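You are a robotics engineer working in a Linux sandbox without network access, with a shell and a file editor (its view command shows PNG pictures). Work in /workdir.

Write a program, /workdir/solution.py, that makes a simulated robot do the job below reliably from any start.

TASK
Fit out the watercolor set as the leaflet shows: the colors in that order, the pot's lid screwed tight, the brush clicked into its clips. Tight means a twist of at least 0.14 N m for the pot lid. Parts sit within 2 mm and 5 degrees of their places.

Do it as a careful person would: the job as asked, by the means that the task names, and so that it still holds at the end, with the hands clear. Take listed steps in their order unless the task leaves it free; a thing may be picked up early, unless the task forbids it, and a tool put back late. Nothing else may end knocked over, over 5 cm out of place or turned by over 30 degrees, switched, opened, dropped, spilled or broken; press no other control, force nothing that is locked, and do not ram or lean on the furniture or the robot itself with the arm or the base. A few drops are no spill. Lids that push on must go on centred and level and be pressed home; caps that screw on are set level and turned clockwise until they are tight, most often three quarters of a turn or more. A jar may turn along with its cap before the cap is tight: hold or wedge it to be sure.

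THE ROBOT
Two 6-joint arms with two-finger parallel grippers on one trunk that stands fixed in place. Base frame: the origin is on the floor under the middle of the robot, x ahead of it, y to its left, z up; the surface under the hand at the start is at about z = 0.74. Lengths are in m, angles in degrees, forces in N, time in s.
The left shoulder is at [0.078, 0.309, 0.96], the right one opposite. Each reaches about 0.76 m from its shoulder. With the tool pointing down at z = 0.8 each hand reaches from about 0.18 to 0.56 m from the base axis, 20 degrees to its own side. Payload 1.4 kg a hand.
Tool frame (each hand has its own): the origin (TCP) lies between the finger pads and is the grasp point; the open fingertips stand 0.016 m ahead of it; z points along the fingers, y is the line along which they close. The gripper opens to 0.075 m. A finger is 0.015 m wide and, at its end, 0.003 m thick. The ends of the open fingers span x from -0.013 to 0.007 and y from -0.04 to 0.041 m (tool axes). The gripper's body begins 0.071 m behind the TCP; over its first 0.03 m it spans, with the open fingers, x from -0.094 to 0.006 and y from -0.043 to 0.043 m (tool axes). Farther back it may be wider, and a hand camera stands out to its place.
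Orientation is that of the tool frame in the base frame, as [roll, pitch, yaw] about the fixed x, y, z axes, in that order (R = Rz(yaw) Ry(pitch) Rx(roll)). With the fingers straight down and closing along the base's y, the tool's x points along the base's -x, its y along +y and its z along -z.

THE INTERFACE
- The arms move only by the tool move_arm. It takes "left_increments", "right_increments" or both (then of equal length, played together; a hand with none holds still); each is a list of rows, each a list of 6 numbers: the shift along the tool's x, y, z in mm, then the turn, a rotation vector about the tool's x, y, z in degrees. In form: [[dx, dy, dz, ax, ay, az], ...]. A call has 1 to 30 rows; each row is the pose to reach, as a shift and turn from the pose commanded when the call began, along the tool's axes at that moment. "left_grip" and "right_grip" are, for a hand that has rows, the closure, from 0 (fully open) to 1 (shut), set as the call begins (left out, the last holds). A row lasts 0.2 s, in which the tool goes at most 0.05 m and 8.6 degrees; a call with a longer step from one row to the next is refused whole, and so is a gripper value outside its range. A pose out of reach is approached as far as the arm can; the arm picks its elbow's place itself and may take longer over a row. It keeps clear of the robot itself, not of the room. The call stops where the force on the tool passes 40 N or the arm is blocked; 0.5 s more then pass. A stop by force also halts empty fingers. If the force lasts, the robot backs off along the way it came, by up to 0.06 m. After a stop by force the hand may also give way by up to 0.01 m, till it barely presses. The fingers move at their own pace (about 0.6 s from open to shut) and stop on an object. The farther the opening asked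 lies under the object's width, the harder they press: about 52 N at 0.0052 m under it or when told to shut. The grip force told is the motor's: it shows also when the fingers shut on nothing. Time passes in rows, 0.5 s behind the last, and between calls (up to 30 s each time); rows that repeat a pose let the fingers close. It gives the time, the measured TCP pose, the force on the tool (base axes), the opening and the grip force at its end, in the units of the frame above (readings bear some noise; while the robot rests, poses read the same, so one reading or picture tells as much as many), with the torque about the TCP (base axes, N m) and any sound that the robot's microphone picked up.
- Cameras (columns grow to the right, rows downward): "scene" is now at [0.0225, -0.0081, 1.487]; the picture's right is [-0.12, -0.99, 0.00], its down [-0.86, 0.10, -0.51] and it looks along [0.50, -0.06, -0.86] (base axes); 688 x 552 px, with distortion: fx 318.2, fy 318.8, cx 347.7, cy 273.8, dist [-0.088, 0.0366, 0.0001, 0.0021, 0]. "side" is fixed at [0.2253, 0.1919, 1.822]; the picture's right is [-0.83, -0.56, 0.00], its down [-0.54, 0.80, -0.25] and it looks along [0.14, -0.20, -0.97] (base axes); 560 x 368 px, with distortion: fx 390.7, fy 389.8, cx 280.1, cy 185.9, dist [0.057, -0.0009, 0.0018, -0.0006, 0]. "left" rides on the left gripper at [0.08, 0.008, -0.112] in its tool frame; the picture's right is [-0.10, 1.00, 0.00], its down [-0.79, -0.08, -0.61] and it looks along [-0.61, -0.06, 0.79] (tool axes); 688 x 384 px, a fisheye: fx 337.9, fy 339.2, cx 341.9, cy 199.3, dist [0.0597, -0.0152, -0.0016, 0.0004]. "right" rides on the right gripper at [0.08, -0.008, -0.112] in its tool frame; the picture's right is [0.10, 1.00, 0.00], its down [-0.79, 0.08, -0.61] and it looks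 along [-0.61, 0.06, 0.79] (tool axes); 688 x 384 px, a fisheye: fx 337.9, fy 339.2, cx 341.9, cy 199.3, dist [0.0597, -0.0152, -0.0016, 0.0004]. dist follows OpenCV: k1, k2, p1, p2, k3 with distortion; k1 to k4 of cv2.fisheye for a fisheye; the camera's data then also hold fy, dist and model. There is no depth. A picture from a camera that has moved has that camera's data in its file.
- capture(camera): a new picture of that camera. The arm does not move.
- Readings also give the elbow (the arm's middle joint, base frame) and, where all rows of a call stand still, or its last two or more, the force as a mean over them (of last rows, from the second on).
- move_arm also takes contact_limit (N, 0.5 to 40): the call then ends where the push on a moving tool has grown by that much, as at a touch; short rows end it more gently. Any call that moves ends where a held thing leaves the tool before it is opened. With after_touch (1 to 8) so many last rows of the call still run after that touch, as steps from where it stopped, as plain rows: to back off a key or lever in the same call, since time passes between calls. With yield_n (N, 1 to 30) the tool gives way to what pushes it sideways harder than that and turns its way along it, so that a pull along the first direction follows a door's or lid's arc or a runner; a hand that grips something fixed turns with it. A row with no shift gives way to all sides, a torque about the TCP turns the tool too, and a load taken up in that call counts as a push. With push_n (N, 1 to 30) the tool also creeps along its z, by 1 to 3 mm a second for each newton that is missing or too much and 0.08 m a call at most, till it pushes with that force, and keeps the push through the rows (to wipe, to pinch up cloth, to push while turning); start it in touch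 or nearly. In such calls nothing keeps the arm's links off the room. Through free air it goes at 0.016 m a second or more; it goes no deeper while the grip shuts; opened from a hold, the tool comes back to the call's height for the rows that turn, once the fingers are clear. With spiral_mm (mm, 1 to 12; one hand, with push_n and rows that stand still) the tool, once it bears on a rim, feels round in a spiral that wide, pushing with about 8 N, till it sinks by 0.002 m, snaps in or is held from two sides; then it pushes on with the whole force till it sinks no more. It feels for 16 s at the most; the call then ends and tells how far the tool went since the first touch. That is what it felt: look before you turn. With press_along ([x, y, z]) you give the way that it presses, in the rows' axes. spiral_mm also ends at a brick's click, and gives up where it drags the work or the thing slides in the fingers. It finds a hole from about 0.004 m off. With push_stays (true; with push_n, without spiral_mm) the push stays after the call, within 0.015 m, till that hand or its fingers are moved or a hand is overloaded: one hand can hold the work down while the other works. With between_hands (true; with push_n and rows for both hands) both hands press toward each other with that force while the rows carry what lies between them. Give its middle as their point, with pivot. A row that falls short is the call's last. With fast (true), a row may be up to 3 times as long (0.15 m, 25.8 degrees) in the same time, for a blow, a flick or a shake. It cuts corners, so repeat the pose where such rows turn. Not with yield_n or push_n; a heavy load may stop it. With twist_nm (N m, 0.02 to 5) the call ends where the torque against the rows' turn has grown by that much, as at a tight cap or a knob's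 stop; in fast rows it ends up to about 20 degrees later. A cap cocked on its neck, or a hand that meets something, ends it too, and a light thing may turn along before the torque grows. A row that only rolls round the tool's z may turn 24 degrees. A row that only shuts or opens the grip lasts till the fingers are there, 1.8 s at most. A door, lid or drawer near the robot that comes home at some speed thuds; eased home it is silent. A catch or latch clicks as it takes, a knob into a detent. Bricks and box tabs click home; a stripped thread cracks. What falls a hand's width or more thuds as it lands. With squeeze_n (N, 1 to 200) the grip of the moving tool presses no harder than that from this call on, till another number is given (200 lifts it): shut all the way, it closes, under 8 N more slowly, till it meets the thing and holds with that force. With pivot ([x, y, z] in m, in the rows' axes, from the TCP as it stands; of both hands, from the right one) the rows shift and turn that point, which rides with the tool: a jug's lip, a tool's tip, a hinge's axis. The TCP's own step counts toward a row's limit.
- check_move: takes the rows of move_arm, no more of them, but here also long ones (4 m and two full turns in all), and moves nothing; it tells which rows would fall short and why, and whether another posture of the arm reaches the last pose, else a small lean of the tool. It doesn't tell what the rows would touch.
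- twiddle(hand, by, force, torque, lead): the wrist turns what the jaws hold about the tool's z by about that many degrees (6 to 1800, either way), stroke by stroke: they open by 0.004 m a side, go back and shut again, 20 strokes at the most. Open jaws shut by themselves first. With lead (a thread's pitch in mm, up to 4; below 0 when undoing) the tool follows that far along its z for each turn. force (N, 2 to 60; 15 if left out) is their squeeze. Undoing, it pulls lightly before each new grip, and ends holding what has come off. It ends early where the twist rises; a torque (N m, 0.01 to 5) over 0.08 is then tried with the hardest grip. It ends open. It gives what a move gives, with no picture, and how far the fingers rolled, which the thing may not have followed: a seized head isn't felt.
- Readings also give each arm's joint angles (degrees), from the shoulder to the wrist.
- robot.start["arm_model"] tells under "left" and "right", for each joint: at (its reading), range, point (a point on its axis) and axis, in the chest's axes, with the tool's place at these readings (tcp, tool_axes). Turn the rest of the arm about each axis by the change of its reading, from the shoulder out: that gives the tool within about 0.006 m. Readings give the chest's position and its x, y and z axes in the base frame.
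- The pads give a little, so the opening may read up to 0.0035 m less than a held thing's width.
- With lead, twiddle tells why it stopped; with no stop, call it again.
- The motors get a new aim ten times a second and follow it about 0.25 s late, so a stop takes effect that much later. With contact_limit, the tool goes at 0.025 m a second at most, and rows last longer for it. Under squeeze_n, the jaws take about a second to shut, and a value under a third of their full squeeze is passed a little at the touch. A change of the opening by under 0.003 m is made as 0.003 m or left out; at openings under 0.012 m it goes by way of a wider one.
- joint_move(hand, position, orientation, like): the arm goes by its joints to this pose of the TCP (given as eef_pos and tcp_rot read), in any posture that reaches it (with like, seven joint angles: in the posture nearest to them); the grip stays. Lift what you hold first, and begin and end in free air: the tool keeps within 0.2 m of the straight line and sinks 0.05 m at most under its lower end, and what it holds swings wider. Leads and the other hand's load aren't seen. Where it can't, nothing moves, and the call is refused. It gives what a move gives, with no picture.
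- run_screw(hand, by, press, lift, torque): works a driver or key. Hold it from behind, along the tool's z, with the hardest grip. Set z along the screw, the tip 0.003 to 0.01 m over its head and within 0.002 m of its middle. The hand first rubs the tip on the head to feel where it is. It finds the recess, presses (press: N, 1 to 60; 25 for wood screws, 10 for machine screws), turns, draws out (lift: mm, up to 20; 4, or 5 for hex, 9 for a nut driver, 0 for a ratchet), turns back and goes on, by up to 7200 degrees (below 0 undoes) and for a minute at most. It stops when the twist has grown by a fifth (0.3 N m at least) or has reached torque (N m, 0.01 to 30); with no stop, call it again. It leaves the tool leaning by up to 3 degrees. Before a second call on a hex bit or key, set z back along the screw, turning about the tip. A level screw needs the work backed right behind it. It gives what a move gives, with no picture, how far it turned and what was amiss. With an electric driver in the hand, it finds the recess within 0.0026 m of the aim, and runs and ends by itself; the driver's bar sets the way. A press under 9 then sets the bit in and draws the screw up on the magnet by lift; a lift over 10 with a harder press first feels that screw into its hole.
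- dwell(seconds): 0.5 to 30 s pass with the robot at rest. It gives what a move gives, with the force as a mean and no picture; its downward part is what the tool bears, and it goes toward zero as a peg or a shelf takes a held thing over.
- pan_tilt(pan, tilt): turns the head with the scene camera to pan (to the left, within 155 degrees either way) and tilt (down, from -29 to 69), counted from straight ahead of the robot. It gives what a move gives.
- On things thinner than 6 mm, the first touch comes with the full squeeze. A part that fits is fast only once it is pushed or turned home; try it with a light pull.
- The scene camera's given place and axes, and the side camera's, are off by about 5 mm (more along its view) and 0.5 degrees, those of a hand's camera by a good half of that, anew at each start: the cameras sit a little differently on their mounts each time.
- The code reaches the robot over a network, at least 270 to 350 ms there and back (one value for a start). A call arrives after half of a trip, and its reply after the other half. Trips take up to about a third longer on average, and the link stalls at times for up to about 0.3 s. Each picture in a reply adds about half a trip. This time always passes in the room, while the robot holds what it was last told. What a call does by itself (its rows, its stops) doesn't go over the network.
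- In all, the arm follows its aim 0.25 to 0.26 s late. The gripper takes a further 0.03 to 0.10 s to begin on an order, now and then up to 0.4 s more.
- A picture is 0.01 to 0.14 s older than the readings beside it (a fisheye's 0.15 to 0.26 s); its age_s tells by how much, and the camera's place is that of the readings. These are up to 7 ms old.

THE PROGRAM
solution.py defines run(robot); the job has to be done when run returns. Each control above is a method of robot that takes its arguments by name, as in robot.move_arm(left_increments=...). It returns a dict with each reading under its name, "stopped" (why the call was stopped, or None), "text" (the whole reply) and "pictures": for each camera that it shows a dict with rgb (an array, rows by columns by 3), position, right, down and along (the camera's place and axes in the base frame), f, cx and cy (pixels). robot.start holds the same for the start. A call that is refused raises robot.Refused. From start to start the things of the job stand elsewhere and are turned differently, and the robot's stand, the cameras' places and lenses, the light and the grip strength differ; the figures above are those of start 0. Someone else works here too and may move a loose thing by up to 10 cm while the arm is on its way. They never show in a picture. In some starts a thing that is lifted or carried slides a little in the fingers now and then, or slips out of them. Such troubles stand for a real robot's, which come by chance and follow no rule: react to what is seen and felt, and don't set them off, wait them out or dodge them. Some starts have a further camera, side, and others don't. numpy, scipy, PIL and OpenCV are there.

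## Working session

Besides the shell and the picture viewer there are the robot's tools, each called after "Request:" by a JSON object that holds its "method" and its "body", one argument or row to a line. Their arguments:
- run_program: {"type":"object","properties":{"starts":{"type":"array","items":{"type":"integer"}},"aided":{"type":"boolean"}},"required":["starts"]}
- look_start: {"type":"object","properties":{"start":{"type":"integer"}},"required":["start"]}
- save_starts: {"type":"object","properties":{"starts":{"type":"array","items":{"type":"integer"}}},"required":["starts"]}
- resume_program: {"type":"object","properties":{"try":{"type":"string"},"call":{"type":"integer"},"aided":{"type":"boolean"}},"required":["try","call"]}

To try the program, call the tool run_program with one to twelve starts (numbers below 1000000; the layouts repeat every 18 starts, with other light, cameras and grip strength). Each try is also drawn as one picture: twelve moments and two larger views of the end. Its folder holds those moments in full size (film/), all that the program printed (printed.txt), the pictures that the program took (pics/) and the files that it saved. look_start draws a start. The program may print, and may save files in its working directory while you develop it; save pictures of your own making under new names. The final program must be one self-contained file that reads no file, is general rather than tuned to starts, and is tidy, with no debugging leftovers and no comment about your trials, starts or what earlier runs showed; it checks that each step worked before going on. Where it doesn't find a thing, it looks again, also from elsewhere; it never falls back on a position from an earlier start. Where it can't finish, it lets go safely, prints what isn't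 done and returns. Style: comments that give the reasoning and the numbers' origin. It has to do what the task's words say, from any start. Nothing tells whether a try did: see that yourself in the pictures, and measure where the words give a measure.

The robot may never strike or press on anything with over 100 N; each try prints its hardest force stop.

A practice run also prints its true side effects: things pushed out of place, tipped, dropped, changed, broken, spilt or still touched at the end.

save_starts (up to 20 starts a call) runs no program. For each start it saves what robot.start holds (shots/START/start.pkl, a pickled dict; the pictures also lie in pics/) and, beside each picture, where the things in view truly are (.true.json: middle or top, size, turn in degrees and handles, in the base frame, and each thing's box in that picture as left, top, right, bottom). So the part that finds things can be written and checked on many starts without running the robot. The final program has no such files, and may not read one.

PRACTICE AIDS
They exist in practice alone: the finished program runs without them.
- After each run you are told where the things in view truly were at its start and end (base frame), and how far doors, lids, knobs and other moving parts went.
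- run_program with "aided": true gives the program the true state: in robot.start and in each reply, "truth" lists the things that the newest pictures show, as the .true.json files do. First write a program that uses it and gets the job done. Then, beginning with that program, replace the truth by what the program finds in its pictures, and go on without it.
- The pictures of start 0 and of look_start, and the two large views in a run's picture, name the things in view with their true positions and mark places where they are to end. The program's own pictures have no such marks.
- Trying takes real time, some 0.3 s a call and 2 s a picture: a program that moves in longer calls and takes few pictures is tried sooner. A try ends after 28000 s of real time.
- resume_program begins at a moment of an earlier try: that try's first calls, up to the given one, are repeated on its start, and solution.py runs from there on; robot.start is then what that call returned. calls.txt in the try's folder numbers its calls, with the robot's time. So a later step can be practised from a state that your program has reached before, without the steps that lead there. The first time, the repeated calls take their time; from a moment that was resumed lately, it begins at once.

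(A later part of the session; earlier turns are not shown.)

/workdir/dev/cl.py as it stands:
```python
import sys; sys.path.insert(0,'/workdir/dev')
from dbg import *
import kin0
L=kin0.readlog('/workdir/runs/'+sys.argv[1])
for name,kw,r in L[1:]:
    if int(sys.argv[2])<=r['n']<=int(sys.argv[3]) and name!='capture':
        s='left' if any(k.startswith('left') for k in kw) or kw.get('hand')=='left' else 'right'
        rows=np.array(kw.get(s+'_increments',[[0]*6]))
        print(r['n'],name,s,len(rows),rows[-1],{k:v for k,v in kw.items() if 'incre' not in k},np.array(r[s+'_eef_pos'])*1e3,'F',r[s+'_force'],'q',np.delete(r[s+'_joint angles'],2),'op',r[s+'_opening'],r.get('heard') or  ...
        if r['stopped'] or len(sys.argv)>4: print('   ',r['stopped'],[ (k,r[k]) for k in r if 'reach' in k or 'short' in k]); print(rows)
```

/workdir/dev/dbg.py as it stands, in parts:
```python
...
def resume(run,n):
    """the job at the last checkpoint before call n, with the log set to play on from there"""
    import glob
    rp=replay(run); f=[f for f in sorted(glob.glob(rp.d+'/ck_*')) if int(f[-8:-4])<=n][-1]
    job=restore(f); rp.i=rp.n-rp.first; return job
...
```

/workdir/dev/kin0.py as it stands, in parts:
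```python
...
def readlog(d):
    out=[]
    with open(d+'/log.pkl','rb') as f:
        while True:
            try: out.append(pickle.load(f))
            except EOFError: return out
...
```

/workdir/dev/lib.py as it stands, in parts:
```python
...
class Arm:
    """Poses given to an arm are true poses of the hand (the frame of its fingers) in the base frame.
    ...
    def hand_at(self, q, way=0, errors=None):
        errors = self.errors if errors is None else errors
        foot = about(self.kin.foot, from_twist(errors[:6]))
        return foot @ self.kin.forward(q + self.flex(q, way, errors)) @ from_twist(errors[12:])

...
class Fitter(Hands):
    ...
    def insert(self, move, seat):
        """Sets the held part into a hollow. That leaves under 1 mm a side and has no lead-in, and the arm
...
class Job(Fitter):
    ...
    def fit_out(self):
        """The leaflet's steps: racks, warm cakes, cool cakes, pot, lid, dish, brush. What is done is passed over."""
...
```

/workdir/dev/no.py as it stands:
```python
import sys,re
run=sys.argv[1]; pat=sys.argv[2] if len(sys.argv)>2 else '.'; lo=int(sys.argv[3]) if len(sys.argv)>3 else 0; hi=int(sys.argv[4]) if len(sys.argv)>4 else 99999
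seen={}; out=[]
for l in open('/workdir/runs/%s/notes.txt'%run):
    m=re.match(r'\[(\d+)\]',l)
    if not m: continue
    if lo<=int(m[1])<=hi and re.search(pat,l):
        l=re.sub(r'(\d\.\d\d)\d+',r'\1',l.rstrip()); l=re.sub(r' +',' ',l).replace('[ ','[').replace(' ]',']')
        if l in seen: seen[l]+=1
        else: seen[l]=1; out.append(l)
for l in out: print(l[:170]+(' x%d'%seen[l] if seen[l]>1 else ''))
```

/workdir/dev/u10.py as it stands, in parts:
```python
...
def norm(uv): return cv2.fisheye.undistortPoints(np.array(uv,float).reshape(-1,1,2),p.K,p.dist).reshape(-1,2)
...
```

```bash
cd /workdir && python dev/cl.py 027_start49 374 392 | cut -c1-150; python dev/no.py 027_start49 "sight|in hand" 374 392; python dev/cl.py 027_start49 380 380 v | tail -n +3
```

```text
374 move_arm left 17 [250.9 244.3 112.2  -5.2  -9.2  34.5] {} [554.5   4.9 820.5] F [0.2, -0.3, 2.0] q [ 24.2  56.7  63.2  41.8  80.9 112.5] op 0.0291
376 move_arm left 17 [7.3 7.9 6.7 2.4 0.8 0.4] {} [547.1  -0.6 796.6] F [8.6, -2.7, 0.5] q [ 25.4  56.3  70.   33.7  82.1 114. ] op 0.0291 
377 move_arm left 16 [-18.7   4.9  14.3 -10.6  14.6  -5.5] {} [546.4   9.1 788.5] F [-5.3, 2.0, 1.8] q [ 19.6  62.9  63.9  38.3  63.3 112.4] op 0.0291
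379 move_arm left 6 [ 21.8  -8.  -33.5   1.6   0.7   0.9] {} [545.1  10.3 804.1] F [-0.8, -0.9, -1.9] q [ 19.5  61.1  63.6  40.9  63.3 112. ] op 0.029
380 move_arm left 7 [ -8.2   1.5  16.7   6.5 -16.3   3.8] {} [548.8   4.8 801.9] F [-3.3, 0.4, 0.8] q [ 24.4  58.   64.6  40.4  80.7 113.3] op 0.0291 
382 move_arm left 15 [8.9 9.7 6.1 2.7 0.6 0.6] {} [547.   -0.4 796.2] F [4.8, -2.1, 0.2] q [ 25.5  55.9  70.9  32.8  82.6 114.2] op 0.0291 
383 move_arm left 14 [-18.6  -0.4  11.2 -10.2  14.9  -5.4] {} [546.4   9.6 788.7] F [-5.0, 1.5, 0.1] q [ 19.6  62.1  65.7  36.3  63.5 112.5] op 0.0291
385 move_arm left 6 [ 21.   -7.3 -32.7   2.    0.8   1.1] {} [546.3  10.  805.6] F [-0.8, -0.1, -3.1] q [ 19.6  60.2  65.2  38.8  63.5 112.4] op 0.029
386 move_arm left 7 [ -5.4   0.9  13.8   5.9 -16.4   3.6] {} [549.3   9.2 798.7] F [3.5, -0.8, -0.6] q [ 24.2  58.3  64.4  40.8  81.6 113.1] op 0.0291
388 move_arm left 16 [7.6 8.1 5.5 2.3 0.7 0.5] {} [545.6   1.2 795.7] F [4.8, -1.8, 0.6] q [ 25.3  56.3  70.1  34.2  82.1 113.7] op 0.0291 
389 move_arm left 16 [-14.7   0.    7.6  -9.8  15.   -5.3] {} [547.5   9.7 795.2] F [-4.8, 0.4, 0.0] q [ 19.5  61.3  65.7  36.9  63.4 112.6] op 0.0291
391 move_arm left 6 [ 19.8  -7.  -30.8   1.7   0.7   0.9] {} [546.4  10.3 811.8] F [-0.4, -0.7, -2.1] q [ 19.5  59.5  65.1  39.7  63.5 112.6] op 0.029
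392 move_arm left 7 [ -2.4   1.6  14.4   6.1 -15.9   3.9] {} [549.    8.  802.1] F [5.2, -1.7, -1.5] q [ 24.3  57.8  64.8  40.6  81.3 113.3] op 0.0291
[375] in hand 0.46 0.56 [0.2 -0. 0.9 -0.1 -0.2 0.1]
[375] sight 0.82/163 [-1.6 -1.3 -1.9 0.8 0.3 0.]
[378] in hand 0.69 0.77 [2.6 -0. -2.8 -0.1 0.3 0.1]
[378] sight 0.85/160 [-1.9 -1.4 -2.1 0.7 0.3 0.1]
[381] in hand 0.51 0.67 [-0.6 -0. 0.3 0. -0.2 -0.]
[381] sight 0.88/145 [-2.2 -1. -2.1 1. 0.4 0.1]
[384] in hand 0.70 0.77 [0.7 -0. -0.4 -0.1 0.2 0.2]
[384] sight 0.86/161 [-2.3 -1.2 -1.8 0.8 0.2 0.2]
[387] in hand 0.55 0.72 [-2.9 0. 3.2 -0. -0.1 0.]
[387] sight 0.86/143 [-1.5 -1. -0.7 1. 0.2 0.1]
[390] in hand 0.68 0.76 [-0.6 0. -0.3 -0.1 -0.1 0.]
[390] sight 0.86/162 [-2.6 -1. -1.9 0.8 0.2 0.1]
[[ -6.1   4.5   8.4  -0.9  -0.9  -0.5]
 [ -2.2   4.4   2.   -0.5  -2.5  -0.2]
 [ -1.5   1.9   3.4   2.3  -7.8   1.6]
 [ -0.5  -1.3   2.8   5.3 -13.    3.3]
 [ -3.1  -2.2   7.4   6.9 -15.6   4. ]
 [ -8.2   1.5  16.7   6.5 -16.3   3.8]
 [ -8.2   1.5  16.7   6.5 -16.3   3.8]]
```

```bash
cd /workdir && cat > tmp/r1.py <<'E'
import sys; sys.path.insert(0,'/workdir/dev')
from dbg import *
lib.SA,lib.SZ,lib.GUESTS=1,1,()
job=resume('027_start49',365); lib.note=lambda *a:None; lib.truth=lambda *a:None
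sw=Arm.swing
def swing(a,path,*x,**k):
    q0=a.q; aim0=a.aim; lag=np.degrees(a.lag); sw(a,path,*x,**k); path=np.array(path)
    print(R[0].n,'err',(a.hand-a.hand_at(path[-1]))[:3,3]*1e3,'q-goal',np.degrees(a.q-path[-1]),'aim-goal',np.degrees(a.aim-path[-1]),'lag',lag[:,1:3].ravel())
    if R[0].n in(374,380): print(np.degrees(np.vstack([q0,path])-path[-1])[:,1:3].T)
Arm.swing=swing
try: job.fit_out()
except Done: pass
E
python tmp/r1.py 2>&1 | head -24
```

```text
365 err [ 2.6 -1.6  4.9] q-goal [ 0.1 -0.8  0.3 -0.6 -0.2  0.1] aim-goal [-0.3  0.4  0.2 -0.4 -0.5  0.4] lag [1.2 0.2 0.4 0.2]
367 err [-0.7  0.5  0.4] q-goal [ 0.1 -0.4  0.9 -0.7  0.1 -0.1] aim-goal [ 0.3  0.7 -0.2  0.4  0.6  0.3] lag [1.2 0.2 0.7 0.1]
374 err [3.3 1.4 4.1] q-goal [-0.1 -0.2 -0.5  0.2  0.  -0.2] aim-goal [ 0.3  0.7  0.6 -0.8  0.6  0.3] lag [1.2 0.5 0.7 0.6]
[[ 5.9  4.3  2.8  1.5  0.3  0.  -0.2 -0.5 -0.7 -1.  -1.2 -1.5 -1.8 -2.  -2.3 -1.8 -1.2 -0.6  0. ]
 [ 0.9  0.5 -0.2 -1.2 -2.5 -2.5 -2.6 -2.7 -2.8 -2.8 -2.9 -3.  -3.1 -3.2 -3.2 -2.3 -1.4 -0.7  0. ]]
replay parts at 381 capture move_arm
```

```bash
cd /workdir && cat > tmp/r2.py <<'E'
import sys,glob; sys.path.insert(0,'/workdir/dev')
import kin0,numpy as np
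np.set_printoptions(precision=0,suppress=True,linewidth=200)
for pat in('022','023','027'):
    E=[]
    for d in sorted(glob.glob('runs/%s*'%pat)):
        for name,kw,r in kin0.readlog(d)[1:]:
            if name=='move_arm':
                s='left' if 'left_increments' in kw else 'right'
                E.append((r[s+'_joint angles'][3],np.linalg.norm(r[s+'_force']),bool(r['stopped'])))
    E=np.array(E)
    for lo,hi in((0,22),(22,26),(26,30),(30,35),(35,40),(40,50),(50,70)):
        e=E[(E[:,0]>=lo)&(E[:,0]<hi)]
        if len(e): print(pat,lo,hi,len(e),'stops',e[:,2].sum(),'F',np.percentile(e[:,1],[50,90,100]))
E
python tmp/r2.py; grep -h "stopped" runs/0[12]*/notes.txt | cut -c1-100 | head
```

```text
022 22 26 2 stops 0.0 F [5. 8. 8.]
022 26 30 6 stops 0.0 F [ 3.  9. 10.]
022 30 35 9 stops 0.0 F [ 8. 12. 12.]
022 35 40 15 stops 0.0 F [ 6. 10. 12.]
022 40 50 26 stops 0.0 F [ 4.  9. 11.]
022 50 70 86 stops 0.0 F [ 5.  7. 11.]
023 22 26 36 stops 0.0 F [ 5.  8. 11.]
023 26 30 102 stops 0.0 F [ 5. 10. 29.]
023 30 35 228 stops 0.0 F [ 5. 10. 14.]
023 35 40 229 stops 1.0 F [ 4.  9. 25.]
023 40 50 645 stops 0.0 F [ 4.  8. 15.]
023 50 70 1374 stops 1.0 F [ 4.  8. 28.]
027 0 22 12 stops 0.0 F [2. 6. 6.]
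027 22 26 26 stops 0.0 F [ 4.  9. 20.]
027 26 30 88 stops 3.0 F [ 5.  9. 11.]
027 30 35 177 stops 0.0 F [ 5.  9. 24.]
027 35 40 272 stops 0.0 F [ 4.  8. 15.]
027 40 50 949 stops 0.0 F [ 3.  9. 22.]
027 50 70 1438 stops 0.0 F [ 4.  9. 22.]
[654] left stopped: None ['left hand out of reach, approached as far as the arm can']
[654] TROUBLE the arm was stopped
[110] left stopped: stopped in row 4 (left hand): the held thing left the tool; the commanded pose i
[110] TROUBLE the arm was stopped
[851] right stopped: stopped in row 4 (right hand): the arm was blocked; the commanded pose is now t
[851] TROUBLE the arm was stopped
[224] right stopped: stopped in row 13 (right hand): the force on the tool passed its limit at 40 N 
[224] TROUBLE the arm was stopped
[752] right stopped: stopped in row 4 (right hand): the force on the tool passed its limit at 40 N (
[752] TROUBLE the arm was stopped
```

```bash
cd /workdir && grep -B1 "isn't where it was\|lies otherwise\|get hold" runs/027_start{39,42,44,48,50,52}/notes.txt | grep -v "^--" | grep -v TROUBLE | sed 's/runs.027_start//; s/.notes.txt//; s/  */ /g' | cut -c1-130; python dev/no.py 027_start48 "sight|TROUBLE|JUDGE|TRUE|PLAN" 630 712 | cut -c1-140;  python dev/no.py 027_start52 "locate|TROUBLE|PLAN|block " 440 500 | cut -c1-140
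```

```text
39-[290] closed 0.0 of 19 [ 0.1 -1.5 -6.8 0.1 -0.3 -0.1]
39-[363] inspect pot merit 0.62 0.62 [ 4. -1.3 -8.2 173.8 46.9 -0. ] foot 731.8
39-[393] bite off -12.2 [ 0.7 0.4 12.2]
39-[402] inspect pot merit 0.52 0.34 [ 3.6 2.6 14.7 0. -0. -0. ] foot 725.3
39-[417] inspect pot merit 0.65 0.44 [ -1.5 -0.8 -5.8 177.4 30.6 0. ] foot 734.2
39-[421] inspect pot merit 0.79 0.72 [ -0.3 0.2 0.5 159.5 83.4 -0. ] foot 739.5
39-[450] inspect lid merit 0.32 0.12 [-1.5 -0.1 -3. 0. 0. 0. ] foot 737.0
42-[354] inspect green cake merit 0.84 0.83 [-1.3 1.7 0.5 9.5 20.7 0.8] foot 740.8
42-[757] bite off -6.2 [-1.5 -0.4 6.2]
44-[589] inspect dish merit 0.33 0.08 [ 3.5 0.4 -4.4 0. 0. 0. ] foot 739.7
48-[224] inspect pink cake merit 0.84 0.75 [ 10.3 -12.2 1.1 -0. -0. 4.1] foot 741.4
48-[674] inspect dish merit 0.01 0.06 [-10.7 -21.8 0.4 0. 0. -0. ] foot 748.4
50-[366] inspect pot merit 0.57 0.44 [ 4.6 -9.2 -16.8 -0. 0. 0. ] foot 723.2
50-[371] inspect pot merit 0.61 0.27 [-7.2 7.6 2. 0. -0. -0. ] foot 742.0
52-[558] inspect pot merit 0.66 0.63 [ -0.7 -1.4 1. 179.4 0. -0. ] foot 739.3
[630] sight 0.83/154 [0.7 0.4 1.2 0. 0. -0.1]
[633] sight 0.85/176 [0.4 1. -0.6 -0.8 0.2 -0.2]
[633] TRUE closed pot [-0.4 -0.6 0.7] tilt 2 yaw 31.0 [0.75, 0.8]
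[639] sight 0.21/137 [-0.3 -2.1 -0.7 -0. -0.3 0.7]
[639] TROUBLE the block doesn't show where it was
[644] PLAN closed pot right w 43 lean 30 30 cost 2.4 last
[658] sight 0.89/112 [0.1 -0.1 -0.7 -0.1 -0. -0.1]
[661] sight 0.90/121 [0.3 0.3 -0.2 -0. -0.3 -0.]
[661] TRUE closed pot [-0.4 -0.6 0.7] tilt 1 yaw -27.0 [0.75, 0.8]
[666] sight 0.78/201 [2.6 1. 0.4 -0.2 0.1 -0.4]
[669] sight 0.84/108 [2.9 1.2 1.4 0.2 -0.2 -0.3]
[669] JUDGE closed pot seated 0.75/0.80 wrong 4 0.43 free 0.75/0.80 [0.9 -0. -0. -0. -0.6 0.] [0.8 -0. -0.1 -0. -0.4 -2.]
[669] TRUE closed pot [0.6 -0.8 0.7] tilt 0 yaw -27.0 [0.75, 0.79]
[669] PLAN dish right w 48 lean 10 10 cost 0.3 last
[674] TROUBLE the dish isn't where it was
[683] PLAN dish right w 48 lean 20 20 cost 1.3 last
[696] sight 0.76/164 [1.3 1. -0.3 -0.3 0.2 -0.1]
[699] sight 0.88/131 [1.1 -0.5 -1.2 0.3 0.4 -0.2]
[699] TRUE dish [-0.2 0.5 0.2] tilt 0 yaw 22.0 [0.75, 0.77]
[705] sight 0.51/124 [0.1 3.2 3.6 -0.7 -0.6 -0.2]
[708] sight 0.90/139 [1.8 1. 0.9 0.2 -0.2 0.]
[708] JUDGE dish seated 0.45/0.40 wrong 0 0.33 free 0.43/0.35 [1.8 2.9 -1.5 2.5 -0.1 -0.] [0.5 0.7 -0.1 0. -0.1 -2.]
[708] TRUE dish [-0.2 0.5 0.2] tilt 0 yaw 22.0 [0.75, 0.77]
[708] TROUBLE the dish doesn't sit right
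[708] PLAN dish right w 48 lean 24 24 cost 2.8 last
[476] locate brown cake None None x3
[476] locate pot 0.67 [654.8 -340.3 756.8]
[476] locate lid 0.66 [295.5 -389.3 739.9]
[476] locate dish 0.58 [489.3 -442.1 747.3]
[476] locate brush 0.68 [394.9 -417. 757.5]
[476] TROUBLE the brown cake is nowhere to be seen
```

```bash
cd /workdir && wc -l src/*.py && cat src/p5_kin.py src/p6_arm.py
```

```text
   252 src/p1_base.py
   274 src/p2_shape.py
    84 src/p3_models.py
    53 src/p3b_grasps.py
    67 src/p4_find.py
   324 src/p4b_parts.py
    73 src/p5_kin.py
   232 src/p6_arm.py
   133 src/p7_terrain.py
   128 src/p7b_plan.py
   254 src/p8_bench.py
   152 src/p9_hands.py
   286 src/pA_fit.py
   184 src/pB_job.py
  2496 total
# ----------------------------------------------------------------------------
# Kinematics: a turning base, three parallel hinges, a wrist yaw and a roll
# ----------------------------------------------------------------------------

class Kinematics:
    """The arm as its motors reckon it. Angles are radians; arrays of poses or angles are fine."""

    MIDDLE = rad([0, 0, 90, 0, 90, 0])      # upper arm upright, forearm and tool straight ahead

    def __init__(self, model, chest):
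        moving = [0, 1, 3, 4, 5, 6]         # the third joint of the readings is a dummy
        at = rad(np.array(model["at"])[moving])
        self.low, self.high = rad(np.array(model["range"])[moving]).T
        points, axes = np.array(model["point"])[moving] + chest, unit(np.array(model["axis"])[moving])
        # Carry the joints to the middle posture, where the links' measures can be read off.
        T = np.eye(4)
        for i in range(6):
            point, axis = points[i].copy(), axes[i].copy()
            points[i], axes[i] = apply(T, point), T[:3, :3] @ axis
            T = T @ about(point, from_twist(np.r_[0, 0, 0, axis * (self.MIDDLE[i] - at[i])]))
        tcp = apply(T, np.array(model["tcp"]) + chest)
        self.sign = np.sign([axes[0, 2], axes[1, 1], axes[2, 1], axes[3, 1], axes[4, 2], axes[5, 0]])
        self.foot = np.array([points[0, 0], points[1:5, 1].mean(), points[1, 2]])
        self.shoulder = points[1, 0] - points[0, 0]
        self.upper = points[2, 2] - points[1, 2]
        self.fore = (points[3] - points[2]) * [1, 0, 1]
        self.wrist = points[4, 0] - points[3, 0]
        self.tool = shift(tcp[0] - points[4, 0], 0, tcp[2] - points[5, 2]) @ ry(90)

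    def frames(self, q):
        """The frames of the six joints, then of the tool."""
        a = np.moveaxis((np.asarray(q) - self.MIDDLE) * self.sign, -1, 0)
        links = (self.foot, (self.shoulder, 0, 0), (0, 0, self.upper), self.fore, (self.wrist, 0, 0), (0, 0, 0))
        T, out = np.eye(4), []
        for link, axis, angle in zip(links, (2, 1, 1, 1, 2, 0), a):
            T = T @ shift(link) @ turn(axis, angle)
            out.append(T)
        return out + [T @ self.tool]

    def forward(self, q):
        return self.frames(q)[-1]

    def jacobian(self, q):
        F = self.frames(q)
        axes = np.array([T[:3, axis] for T, axis in zip(F, (2, 1, 1, 1, 2, 0))]) * self.sign[:, None]
        levers = F[-1][:3, 3] - np.array([T[:3, 3] for T in F[:6]])
        return np.vstack([np.cross(axes, levers).T, axes.T])

    def inverse(self, T):
        """Joint angles with the elbow up; NaN where the pose is out of reach."""
        W = T @ inv(self.tool)
        w = W[..., :3, 3] - self.foot
        base = np.arctan2(w[..., 1], w[..., 0])
        R = turn(2, -base) @ W
        pitch = np.arctan2(-R[..., 2, 0], R[..., 0, 0])
        yaw = np.arcsin(np.clip(R[..., 1, 0], -1, 1))
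        R = turn(2, -yaw) @ turn(1, -pitch) @ R
        roll = np.arctan2(R[..., 2, 1], R[..., 1, 1])
        x = np.hypot(w[..., 0], w[..., 1]) - self.shoulder - self.wrist * np.cos(pitch)
        z = w[..., 2] + self.wrist * np.sin(pitch)
        fore, crank = np.linalg.norm(self.fore), np.arctan2(self.fore[0], self.fore[2])
        cosine = (x * x + z * z - self.upper ** 2 - fore ** 2) / (2 * self.upper * fore)
        bend = np.arccos(np.where(np.abs(cosine) <= 1, cosine, np.nan))
        lift = np.arctan2(x, z) - np.arctan2(fore * np.sin(bend), self.upper + fore * np.cos(bend))
        elbow = bend - crank
        return np.stack([base, lift, elbow, pitch - lift - elbow, yaw, roll], -1) * self.sign + self.MIDDLE

    def room(self, q):
        """Degrees to the nearest end of a joint. Near the stretched elbow (14 degrees) small steps
        of the tool take great turns of the joints, so the elbow's end is put at 20 degrees."""
        low = np.maximum(self.low, rad([-95, -60, 20, -88, 12, -118]))
        high = np.minimum(self.high, rad([95, 118, 168, 88, 168, 118]))
        return np.nan_to_num(np.degrees(np.minimum(q - low, high - q).min(-1)), nan=-99.0)
# ----------------------------------------------------------------------------
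# An arm: where it truly is, and how to get it somewhere in spite of soft joints
# ----------------------------------------------------------------------------

class Arm:
    """Poses given to an arm are true poses of the hand (the frame of its fingers) in the base frame.
    q is what the joints read, aim what they were last told."""

    # Measured on the joints, in degrees: how far they trail their aim through friction, how far the
    # link trails the motor through play, and how far it bends for each N m of its own weight.
    FRICTION = rad([0.2, 0.85, 0.5, 0.55, 0.55, 0.42])
    PLAY = rad([0.15, 0.03, 0, 0, 0.06, 0.04])
    BENDING = rad([0, 0, 0, 0.5, 0.7, 0])
    # The joints' stiffness in N m a radian: the force readings over how far the joints trail.
    STIFFNESS = np.array([80, 80, 80, 20, 10, 10])
    # How far off the arm's foot, its joints' zeros and the fingers' seat may be.
    DOUBT = np.r_[sigmas((15, 10, 4), (0.3, 0.4, 1.0)), rad([0.5, 0.4, 0.5, 2.5, 2.5, 2.5]), sigmas((0.6, 0.5, 1.2), 0.15)]
    # Under its own weight the whole arm leans back and the shoulder gives.
    USUAL = np.r_[0, 0, -2 * MM, rad([0, -0.7, 0]), rad([0, 0.7, 0, 0, 0, 0]), -1.4 * MM, 0, -1.8 * MM, 0, 0, 0]

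    def __init__(self, robot, name):
        self.robot, self.name, self.side = robot, name, SIDE[name]
        self.kin = Kinematics(robot.start["arm_model"][name], np.array(robot.start["chest position"]))
        # The camera's pose in the hand's frame, as the robot's data give it until the fingers are seen.
        u, _, v = np.linalg.svd([[-0.0977 * self.side, -0.787, -0.6092],
                                 [0.9952, -0.0772 * self.side, -0.0599 * self.side], [0, -0.6121, 0.7907]])
        self.lens = pose(u @ v, (0.08, 0.008 * self.side, -0.1123))
        self.errors = self.USUAL
        self.way = np.zeros(6)      # the direction in which each joint last moved
        self.q = None
        self.snapped = False        # whether a snap has been heard
        self.note(robot.start)
        self.aim = self.q
        self.lag = np.array([self.FRICTION, self.FRICTION])     # as last seen, turning back and forth
        self.run = np.zeros(6)      # how far each joint has been driven since it last turned round
        self.green = np.zeros(3)    # the table's tones in its camera
        self.picture = None
        self.astray = False         # after a stop the robot picks an aim of its own

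    # -- where the hand is

    def note(self, reply):
        R = Rotation.from_euler("xyz", reply[self.name + "_tcp_rot"], degrees=True).as_matrix()
        q = self.kin.inverse(pose(R, reply[self.name + "_eef_pos"]))
        if np.isnan(q).any():
            q = rad(np.delete(reply[self.name + "_joint angles"], 2))
        if self.q is not None:
            self.way = np.clip(self.way + (q - self.q) / rad(0.15), -1, 1)
        self.q, self.opening, self.clock = q, reply[self.name + "_opening"], reply["clock"]
        self.snapped |= any(sound in str(reply.get("heard")) for sound in ("snap", "click"))

    def flex(self, q, way, errors):
        """What the links' true angles have over the readings."""
        frames = self.kin.frames(q)
        weight = apply(frames[-1], (-0.044, 0, -0.1))        # the gripper's kilogram
        torque = np.zeros(np.shape(q))
        for joint, axis in ((3, 1), (4, 2)):
            lever = weight - frames[joint][..., :3, 3] + 0.4 * (frames[4] - frames[joint])[..., :3, 3]
            torque[..., joint] = (np.cross(lever, -9.81 * UP) * frames[joint][..., :3, axis]).sum(-1)
        return errors[6:12] - self.PLAY * way + self.BENDING * torque * self.kin.sign

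    def hand_at(self, q, way=0, errors=None):
        errors = self.errors if errors is None else errors
        foot = about(self.kin.foot, from_twist(errors[:6]))
        return foot @ self.kin.forward(q + self.flex(q, way, errors)) @ from_twist(errors[12:])

    @property
    def hand(self):
        return self.hand_at(self.q, self.way)

    def joints_for(self, hand):
        """The readings at which the hand is at a pose (or at each of many); NaN if out of reach."""
        foot = about(self.kin.foot, from_twist(self.errors[:6]))
        links = self.kin.inverse(inv(foot) @ hand @ inv(from_twist(self.errors[12:])))
        return links - self.flex(links - self.errors[6:12], 0, self.errors)

    def calibrate(self, sightings):
        """Fits the errors to (readings, ways, camera's pose, its covariance) from several postures.
        Returns what is left of each, in standard deviations."""
        q, way, seen, spread = (np.array(column) for column in zip(*sightings))
        whiten = np.linalg.cholesky(inv(2 * spread + np.diag(sigmas(0.45, 0.1) ** 2)))

        def left_over(x):
            twists = [to_twist(T) for T in inv(seen) @ self.hand_at(q, way, self.USUAL + x * self.DOUBT) @ self.lens]
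            return np.einsum("nij,ni->nj", whiten, twists)

        x = least_squares(lambda x: np.r_[left_over(x).ravel(), x], np.zeros(18), loss="soft_l1", f_scale=2).x
        self.errors = self.USUAL + x * self.DOUBT
        return np.sqrt((left_over(x) ** 2).mean(1))

    def look(self):
        """A picture from the hand's camera. It is up to 0.26 s old, so the arm must have come to rest."""
        self.picture = Picture(self.robot.capture(camera=self.name)["pictures"][self.name])
        self.picture.T, self.picture.green = self.hand @ self.lens, self.green
        self.picture.border[292:, 150:540] = 1
        return self.view(self.opening)

    def view(self, opening):
        """The last picture, with the fingers reckoned at an opening."""
        picture = copy(self.picture)
        picture.robot = [(inv(self.lens) @ shift(0, side * opening / 2, 0), solid)
                         for side, solids in FINGER_SOLIDS.items() for solid in solids]
        return picture

    # -- moving

    def paced(self, aims):
        """The aims, with more between them wherever a step is too long for a row. Near the stretched elbow
        the hand trails the readings by up to 45 mm, and for a second, unless shoulder and elbow turn slowly."""
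        rows = [self.aim]
        for aim in aims:
            step = to_twist(inv(self.kin.forward(rows[-1])) @ self.kin.forward(aim))
            limit = np.interp(min(aim[2], rows[-1][2]), rad([22, 30, 45, 60]), rad([1, 1.6, 4, 8]))
            count = max(np.linalg.norm(step[:3]) / 0.045, np.linalg.norm(step[3:]) / rad(8),
                        np.abs(aim - rows[-1])[1:3].max() / limit)
            rows += list(np.linspace(rows[-1], aim, int(count) + 2)[1:])
        stretched = np.min(rows, 0)[2] < rad(48) and np.ptp(rows, axis=0).max() > rad(2)
        return np.array(rows[1:] + rows[-1:] * (3 if stretched else 0))

    def send(self, aims, opening=None, **options):
        """Plays joint aims as rows. Rows count from the last aim, so that is tracked here."""
        aims = self.paced(aims)
        for part in np.array_split(aims, (len(aims) - 1) // 20 + 1):
            steps = inv(self.kin.forward(self.aim)) @ self.kin.forward(part)
            options[self.name + "_increments"] = [(to_twist(T) / sigmas(1, 1)).tolist() for T in steps]
            if opening is not None:
                options[self.name + "_grip"] = float(np.clip(1 - opening / 0.075, 0, 1))
            try:
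                reply = self.robot.move_arm(**options)
            except self.robot.Refused as refusal:
                raise Trouble(str(refusal)) from None
            self.aim = part[-1]
            self.note(reply)
            self.reply = reply
            if reply["stopped"] or any("out of reach" in key for key in reply):
                note(self.name, "stopped:", reply["stopped"], [key for key in reply if "out of reach" in key])
                self.aim, self.astray = self.q, True
                raise Trouble("the arm was stopped")
        return reply

    def rows(self, aims, pace=1.0):
        """Fills a path of joint aims out to rows of at most pace times 35 mm and 7 degrees, of the
        tool or of any joint, which start and end gently."""
        corners = np.vstack([self.aim, aims])
        places = np.linspace(0, len(corners) - 1, 12 * len(corners))
        fine = np.stack([np.interp(places, np.arange(len(corners)), column) for column in corners.T], 1)
        T = self.kin.forward(fine)
        steps = np.array([to_twist(step) for step in inv(T[:-1]) @ T[1:]])
        turns = np.maximum(np.linalg.norm(steps[:, 3:], axis=1), np.abs(np.diff(fine, axis=0)).max(1))
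        effort = np.maximum(np.linalg.norm(steps[:, :3], axis=1) / 0.035, turns / rad(7))
        effort = np.r_[0, np.cumsum(np.maximum(effort, 1e-6))] / pace
        count = int(np.ceil(effort[-1] + 1.5))
        speed = np.minimum(1, 0.35 * np.minimum(np.arange(1, count + 1), np.arange(count, 0, -1)))
        speed = speed if speed.sum() >= effort[-1] else np.r_[speed[:count // 2], 1, speed[count // 2:]]
        marks = np.cumsum(speed) / speed.sum() * effort[-1]
        return np.stack([np.interp(marks, effort, column) for column in fine.T], 1)

    def leads(self, path):
        """Aims that bring the joints along a path: each runs ahead by its friction."""
        aims, last, lead = [], self.q, self.aim - self.q
        self.run = np.zeros(6)
        for q in path:
            gap = np.where(np.abs(q - last) > rad(0.07), q - last, 0)
            self.run = np.where(gap * self.run < 0, 0, self.run) + gap
            lead = np.where(gap > 0, self.lag[1], np.where(gap < 0, -self.lag[0], lead))
            last = last + gap
            aims.append(last + lead)
        return np.array(aims)

    def learn(self, trust):
        """Notes, after a move through free air, how far the joints that had a run-up trail their aim."""
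        for row, way in enumerate((-1, 1)):
            trail = np.clip(way * (self.aim - self.q), -self.FRICTION, 2.5 * self.FRICTION)
            self.lag[row] += trust * (way * self.run > rad(0.5)) * (trail - self.lag[row])

    def swing(self, path, pace=1.0, **options):
        """Along a path of joint angles, through free air."""
        path = np.array(path)
        rows = self.rows(np.vstack([path[:-1], self.leads(path)[-1]]), pace)
        self.send(np.vstack([rows, rows[-1]]), **options)
        self.learn(0.35)

    def press(self, poses, force):
        """Through the poses, bearing down with a force: the aim lies beyond by what the joints give."""
        path = self.joints_for(np.array(poses))
        aims = [q + self.kin.jacobian(q).T @ np.r_[-force * UP, 0, 0, 0] / self.STIFFNESS for q in path]
        return self.send(self.rows(aims, 0.5))

    def glide(self, *poses, step=6 * MM, **options):
        """In straight lines through the poses, by about a step to a row."""
        line = [self.hand]
        for target in poses:
            twist = to_twist(inv(line[-1]) @ target)
            count = int(np.hypot(np.linalg.norm(twist[:3]), 0.05 * np.linalg.norm(twist[3:])) / step) + 1
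            line += list(line[-1] @ from_twist(np.arange(1, count + 1)[:, None] / count * twist))
        path = self.joints_for(np.array(line[1:]))
        if (self.kin.room(path) < -4).any():
            raise Trouble("out of reach")
        # The path is that of the links, which trail the motors by the play.
        links = np.vstack([self.q - self.PLAY * self.way, path])
        ways = [self.way]
        for gap in np.diff(links, axis=0):
            ways.append(np.where(np.abs(gap) > rad(0.03), np.sign(gap), ways[-1]))
        aims = self.leads(path + self.PLAY * ways[1:])
        return self.send(np.vstack([aims, aims[-1]]), **options)

    def settle(self, target, way, sideways, lengthways):
        """Comes to a pose from the direction `way`. The joints stick and then jump by half a degree, so a
        miss can't be made up from rest: the hand backs off and comes again, knowing how they trail."""
        for _ in range(4):
            self.glide(shift(way * 0.014) @ target, target, step=5 * MM)
            self.learn(0.9)
            miss = (self.hand - target)[:3, 3]
            note("settle", miss / MM)
            if np.linalg.norm(miss - way * (miss @ way)) < sideways and abs(miss @ way) < lengthways:
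                break

    def grip(self, opening, **options):
        """Moves the fingers. Their jolt would set off a joint that still strains toward its aim, so
        first the aim is taken back to the middle of the band in which friction holds the joints."""
        self.send([self.q + (self.lag[1] - self.lag[0]) / 2])
        self.send([self.aim], opening, **options)

    def restart(self, q):
        """Goes to a posture by the robot's own joint move, which makes the aim known for certain."""
        T = self.kin.forward(q)
        angles = Rotation.from_matrix(T[:3, :3]).as_euler("xyz", degrees=True)
        try:
            self.note(self.robot.joint_move(hand=self.name, position=T[:3, 3].tolist(), orientation=angles.tolist()))
        except self.robot.Refused as refusal:
            raise Trouble(str(refusal)) from None
        self.aim, self.astray = q, False
```

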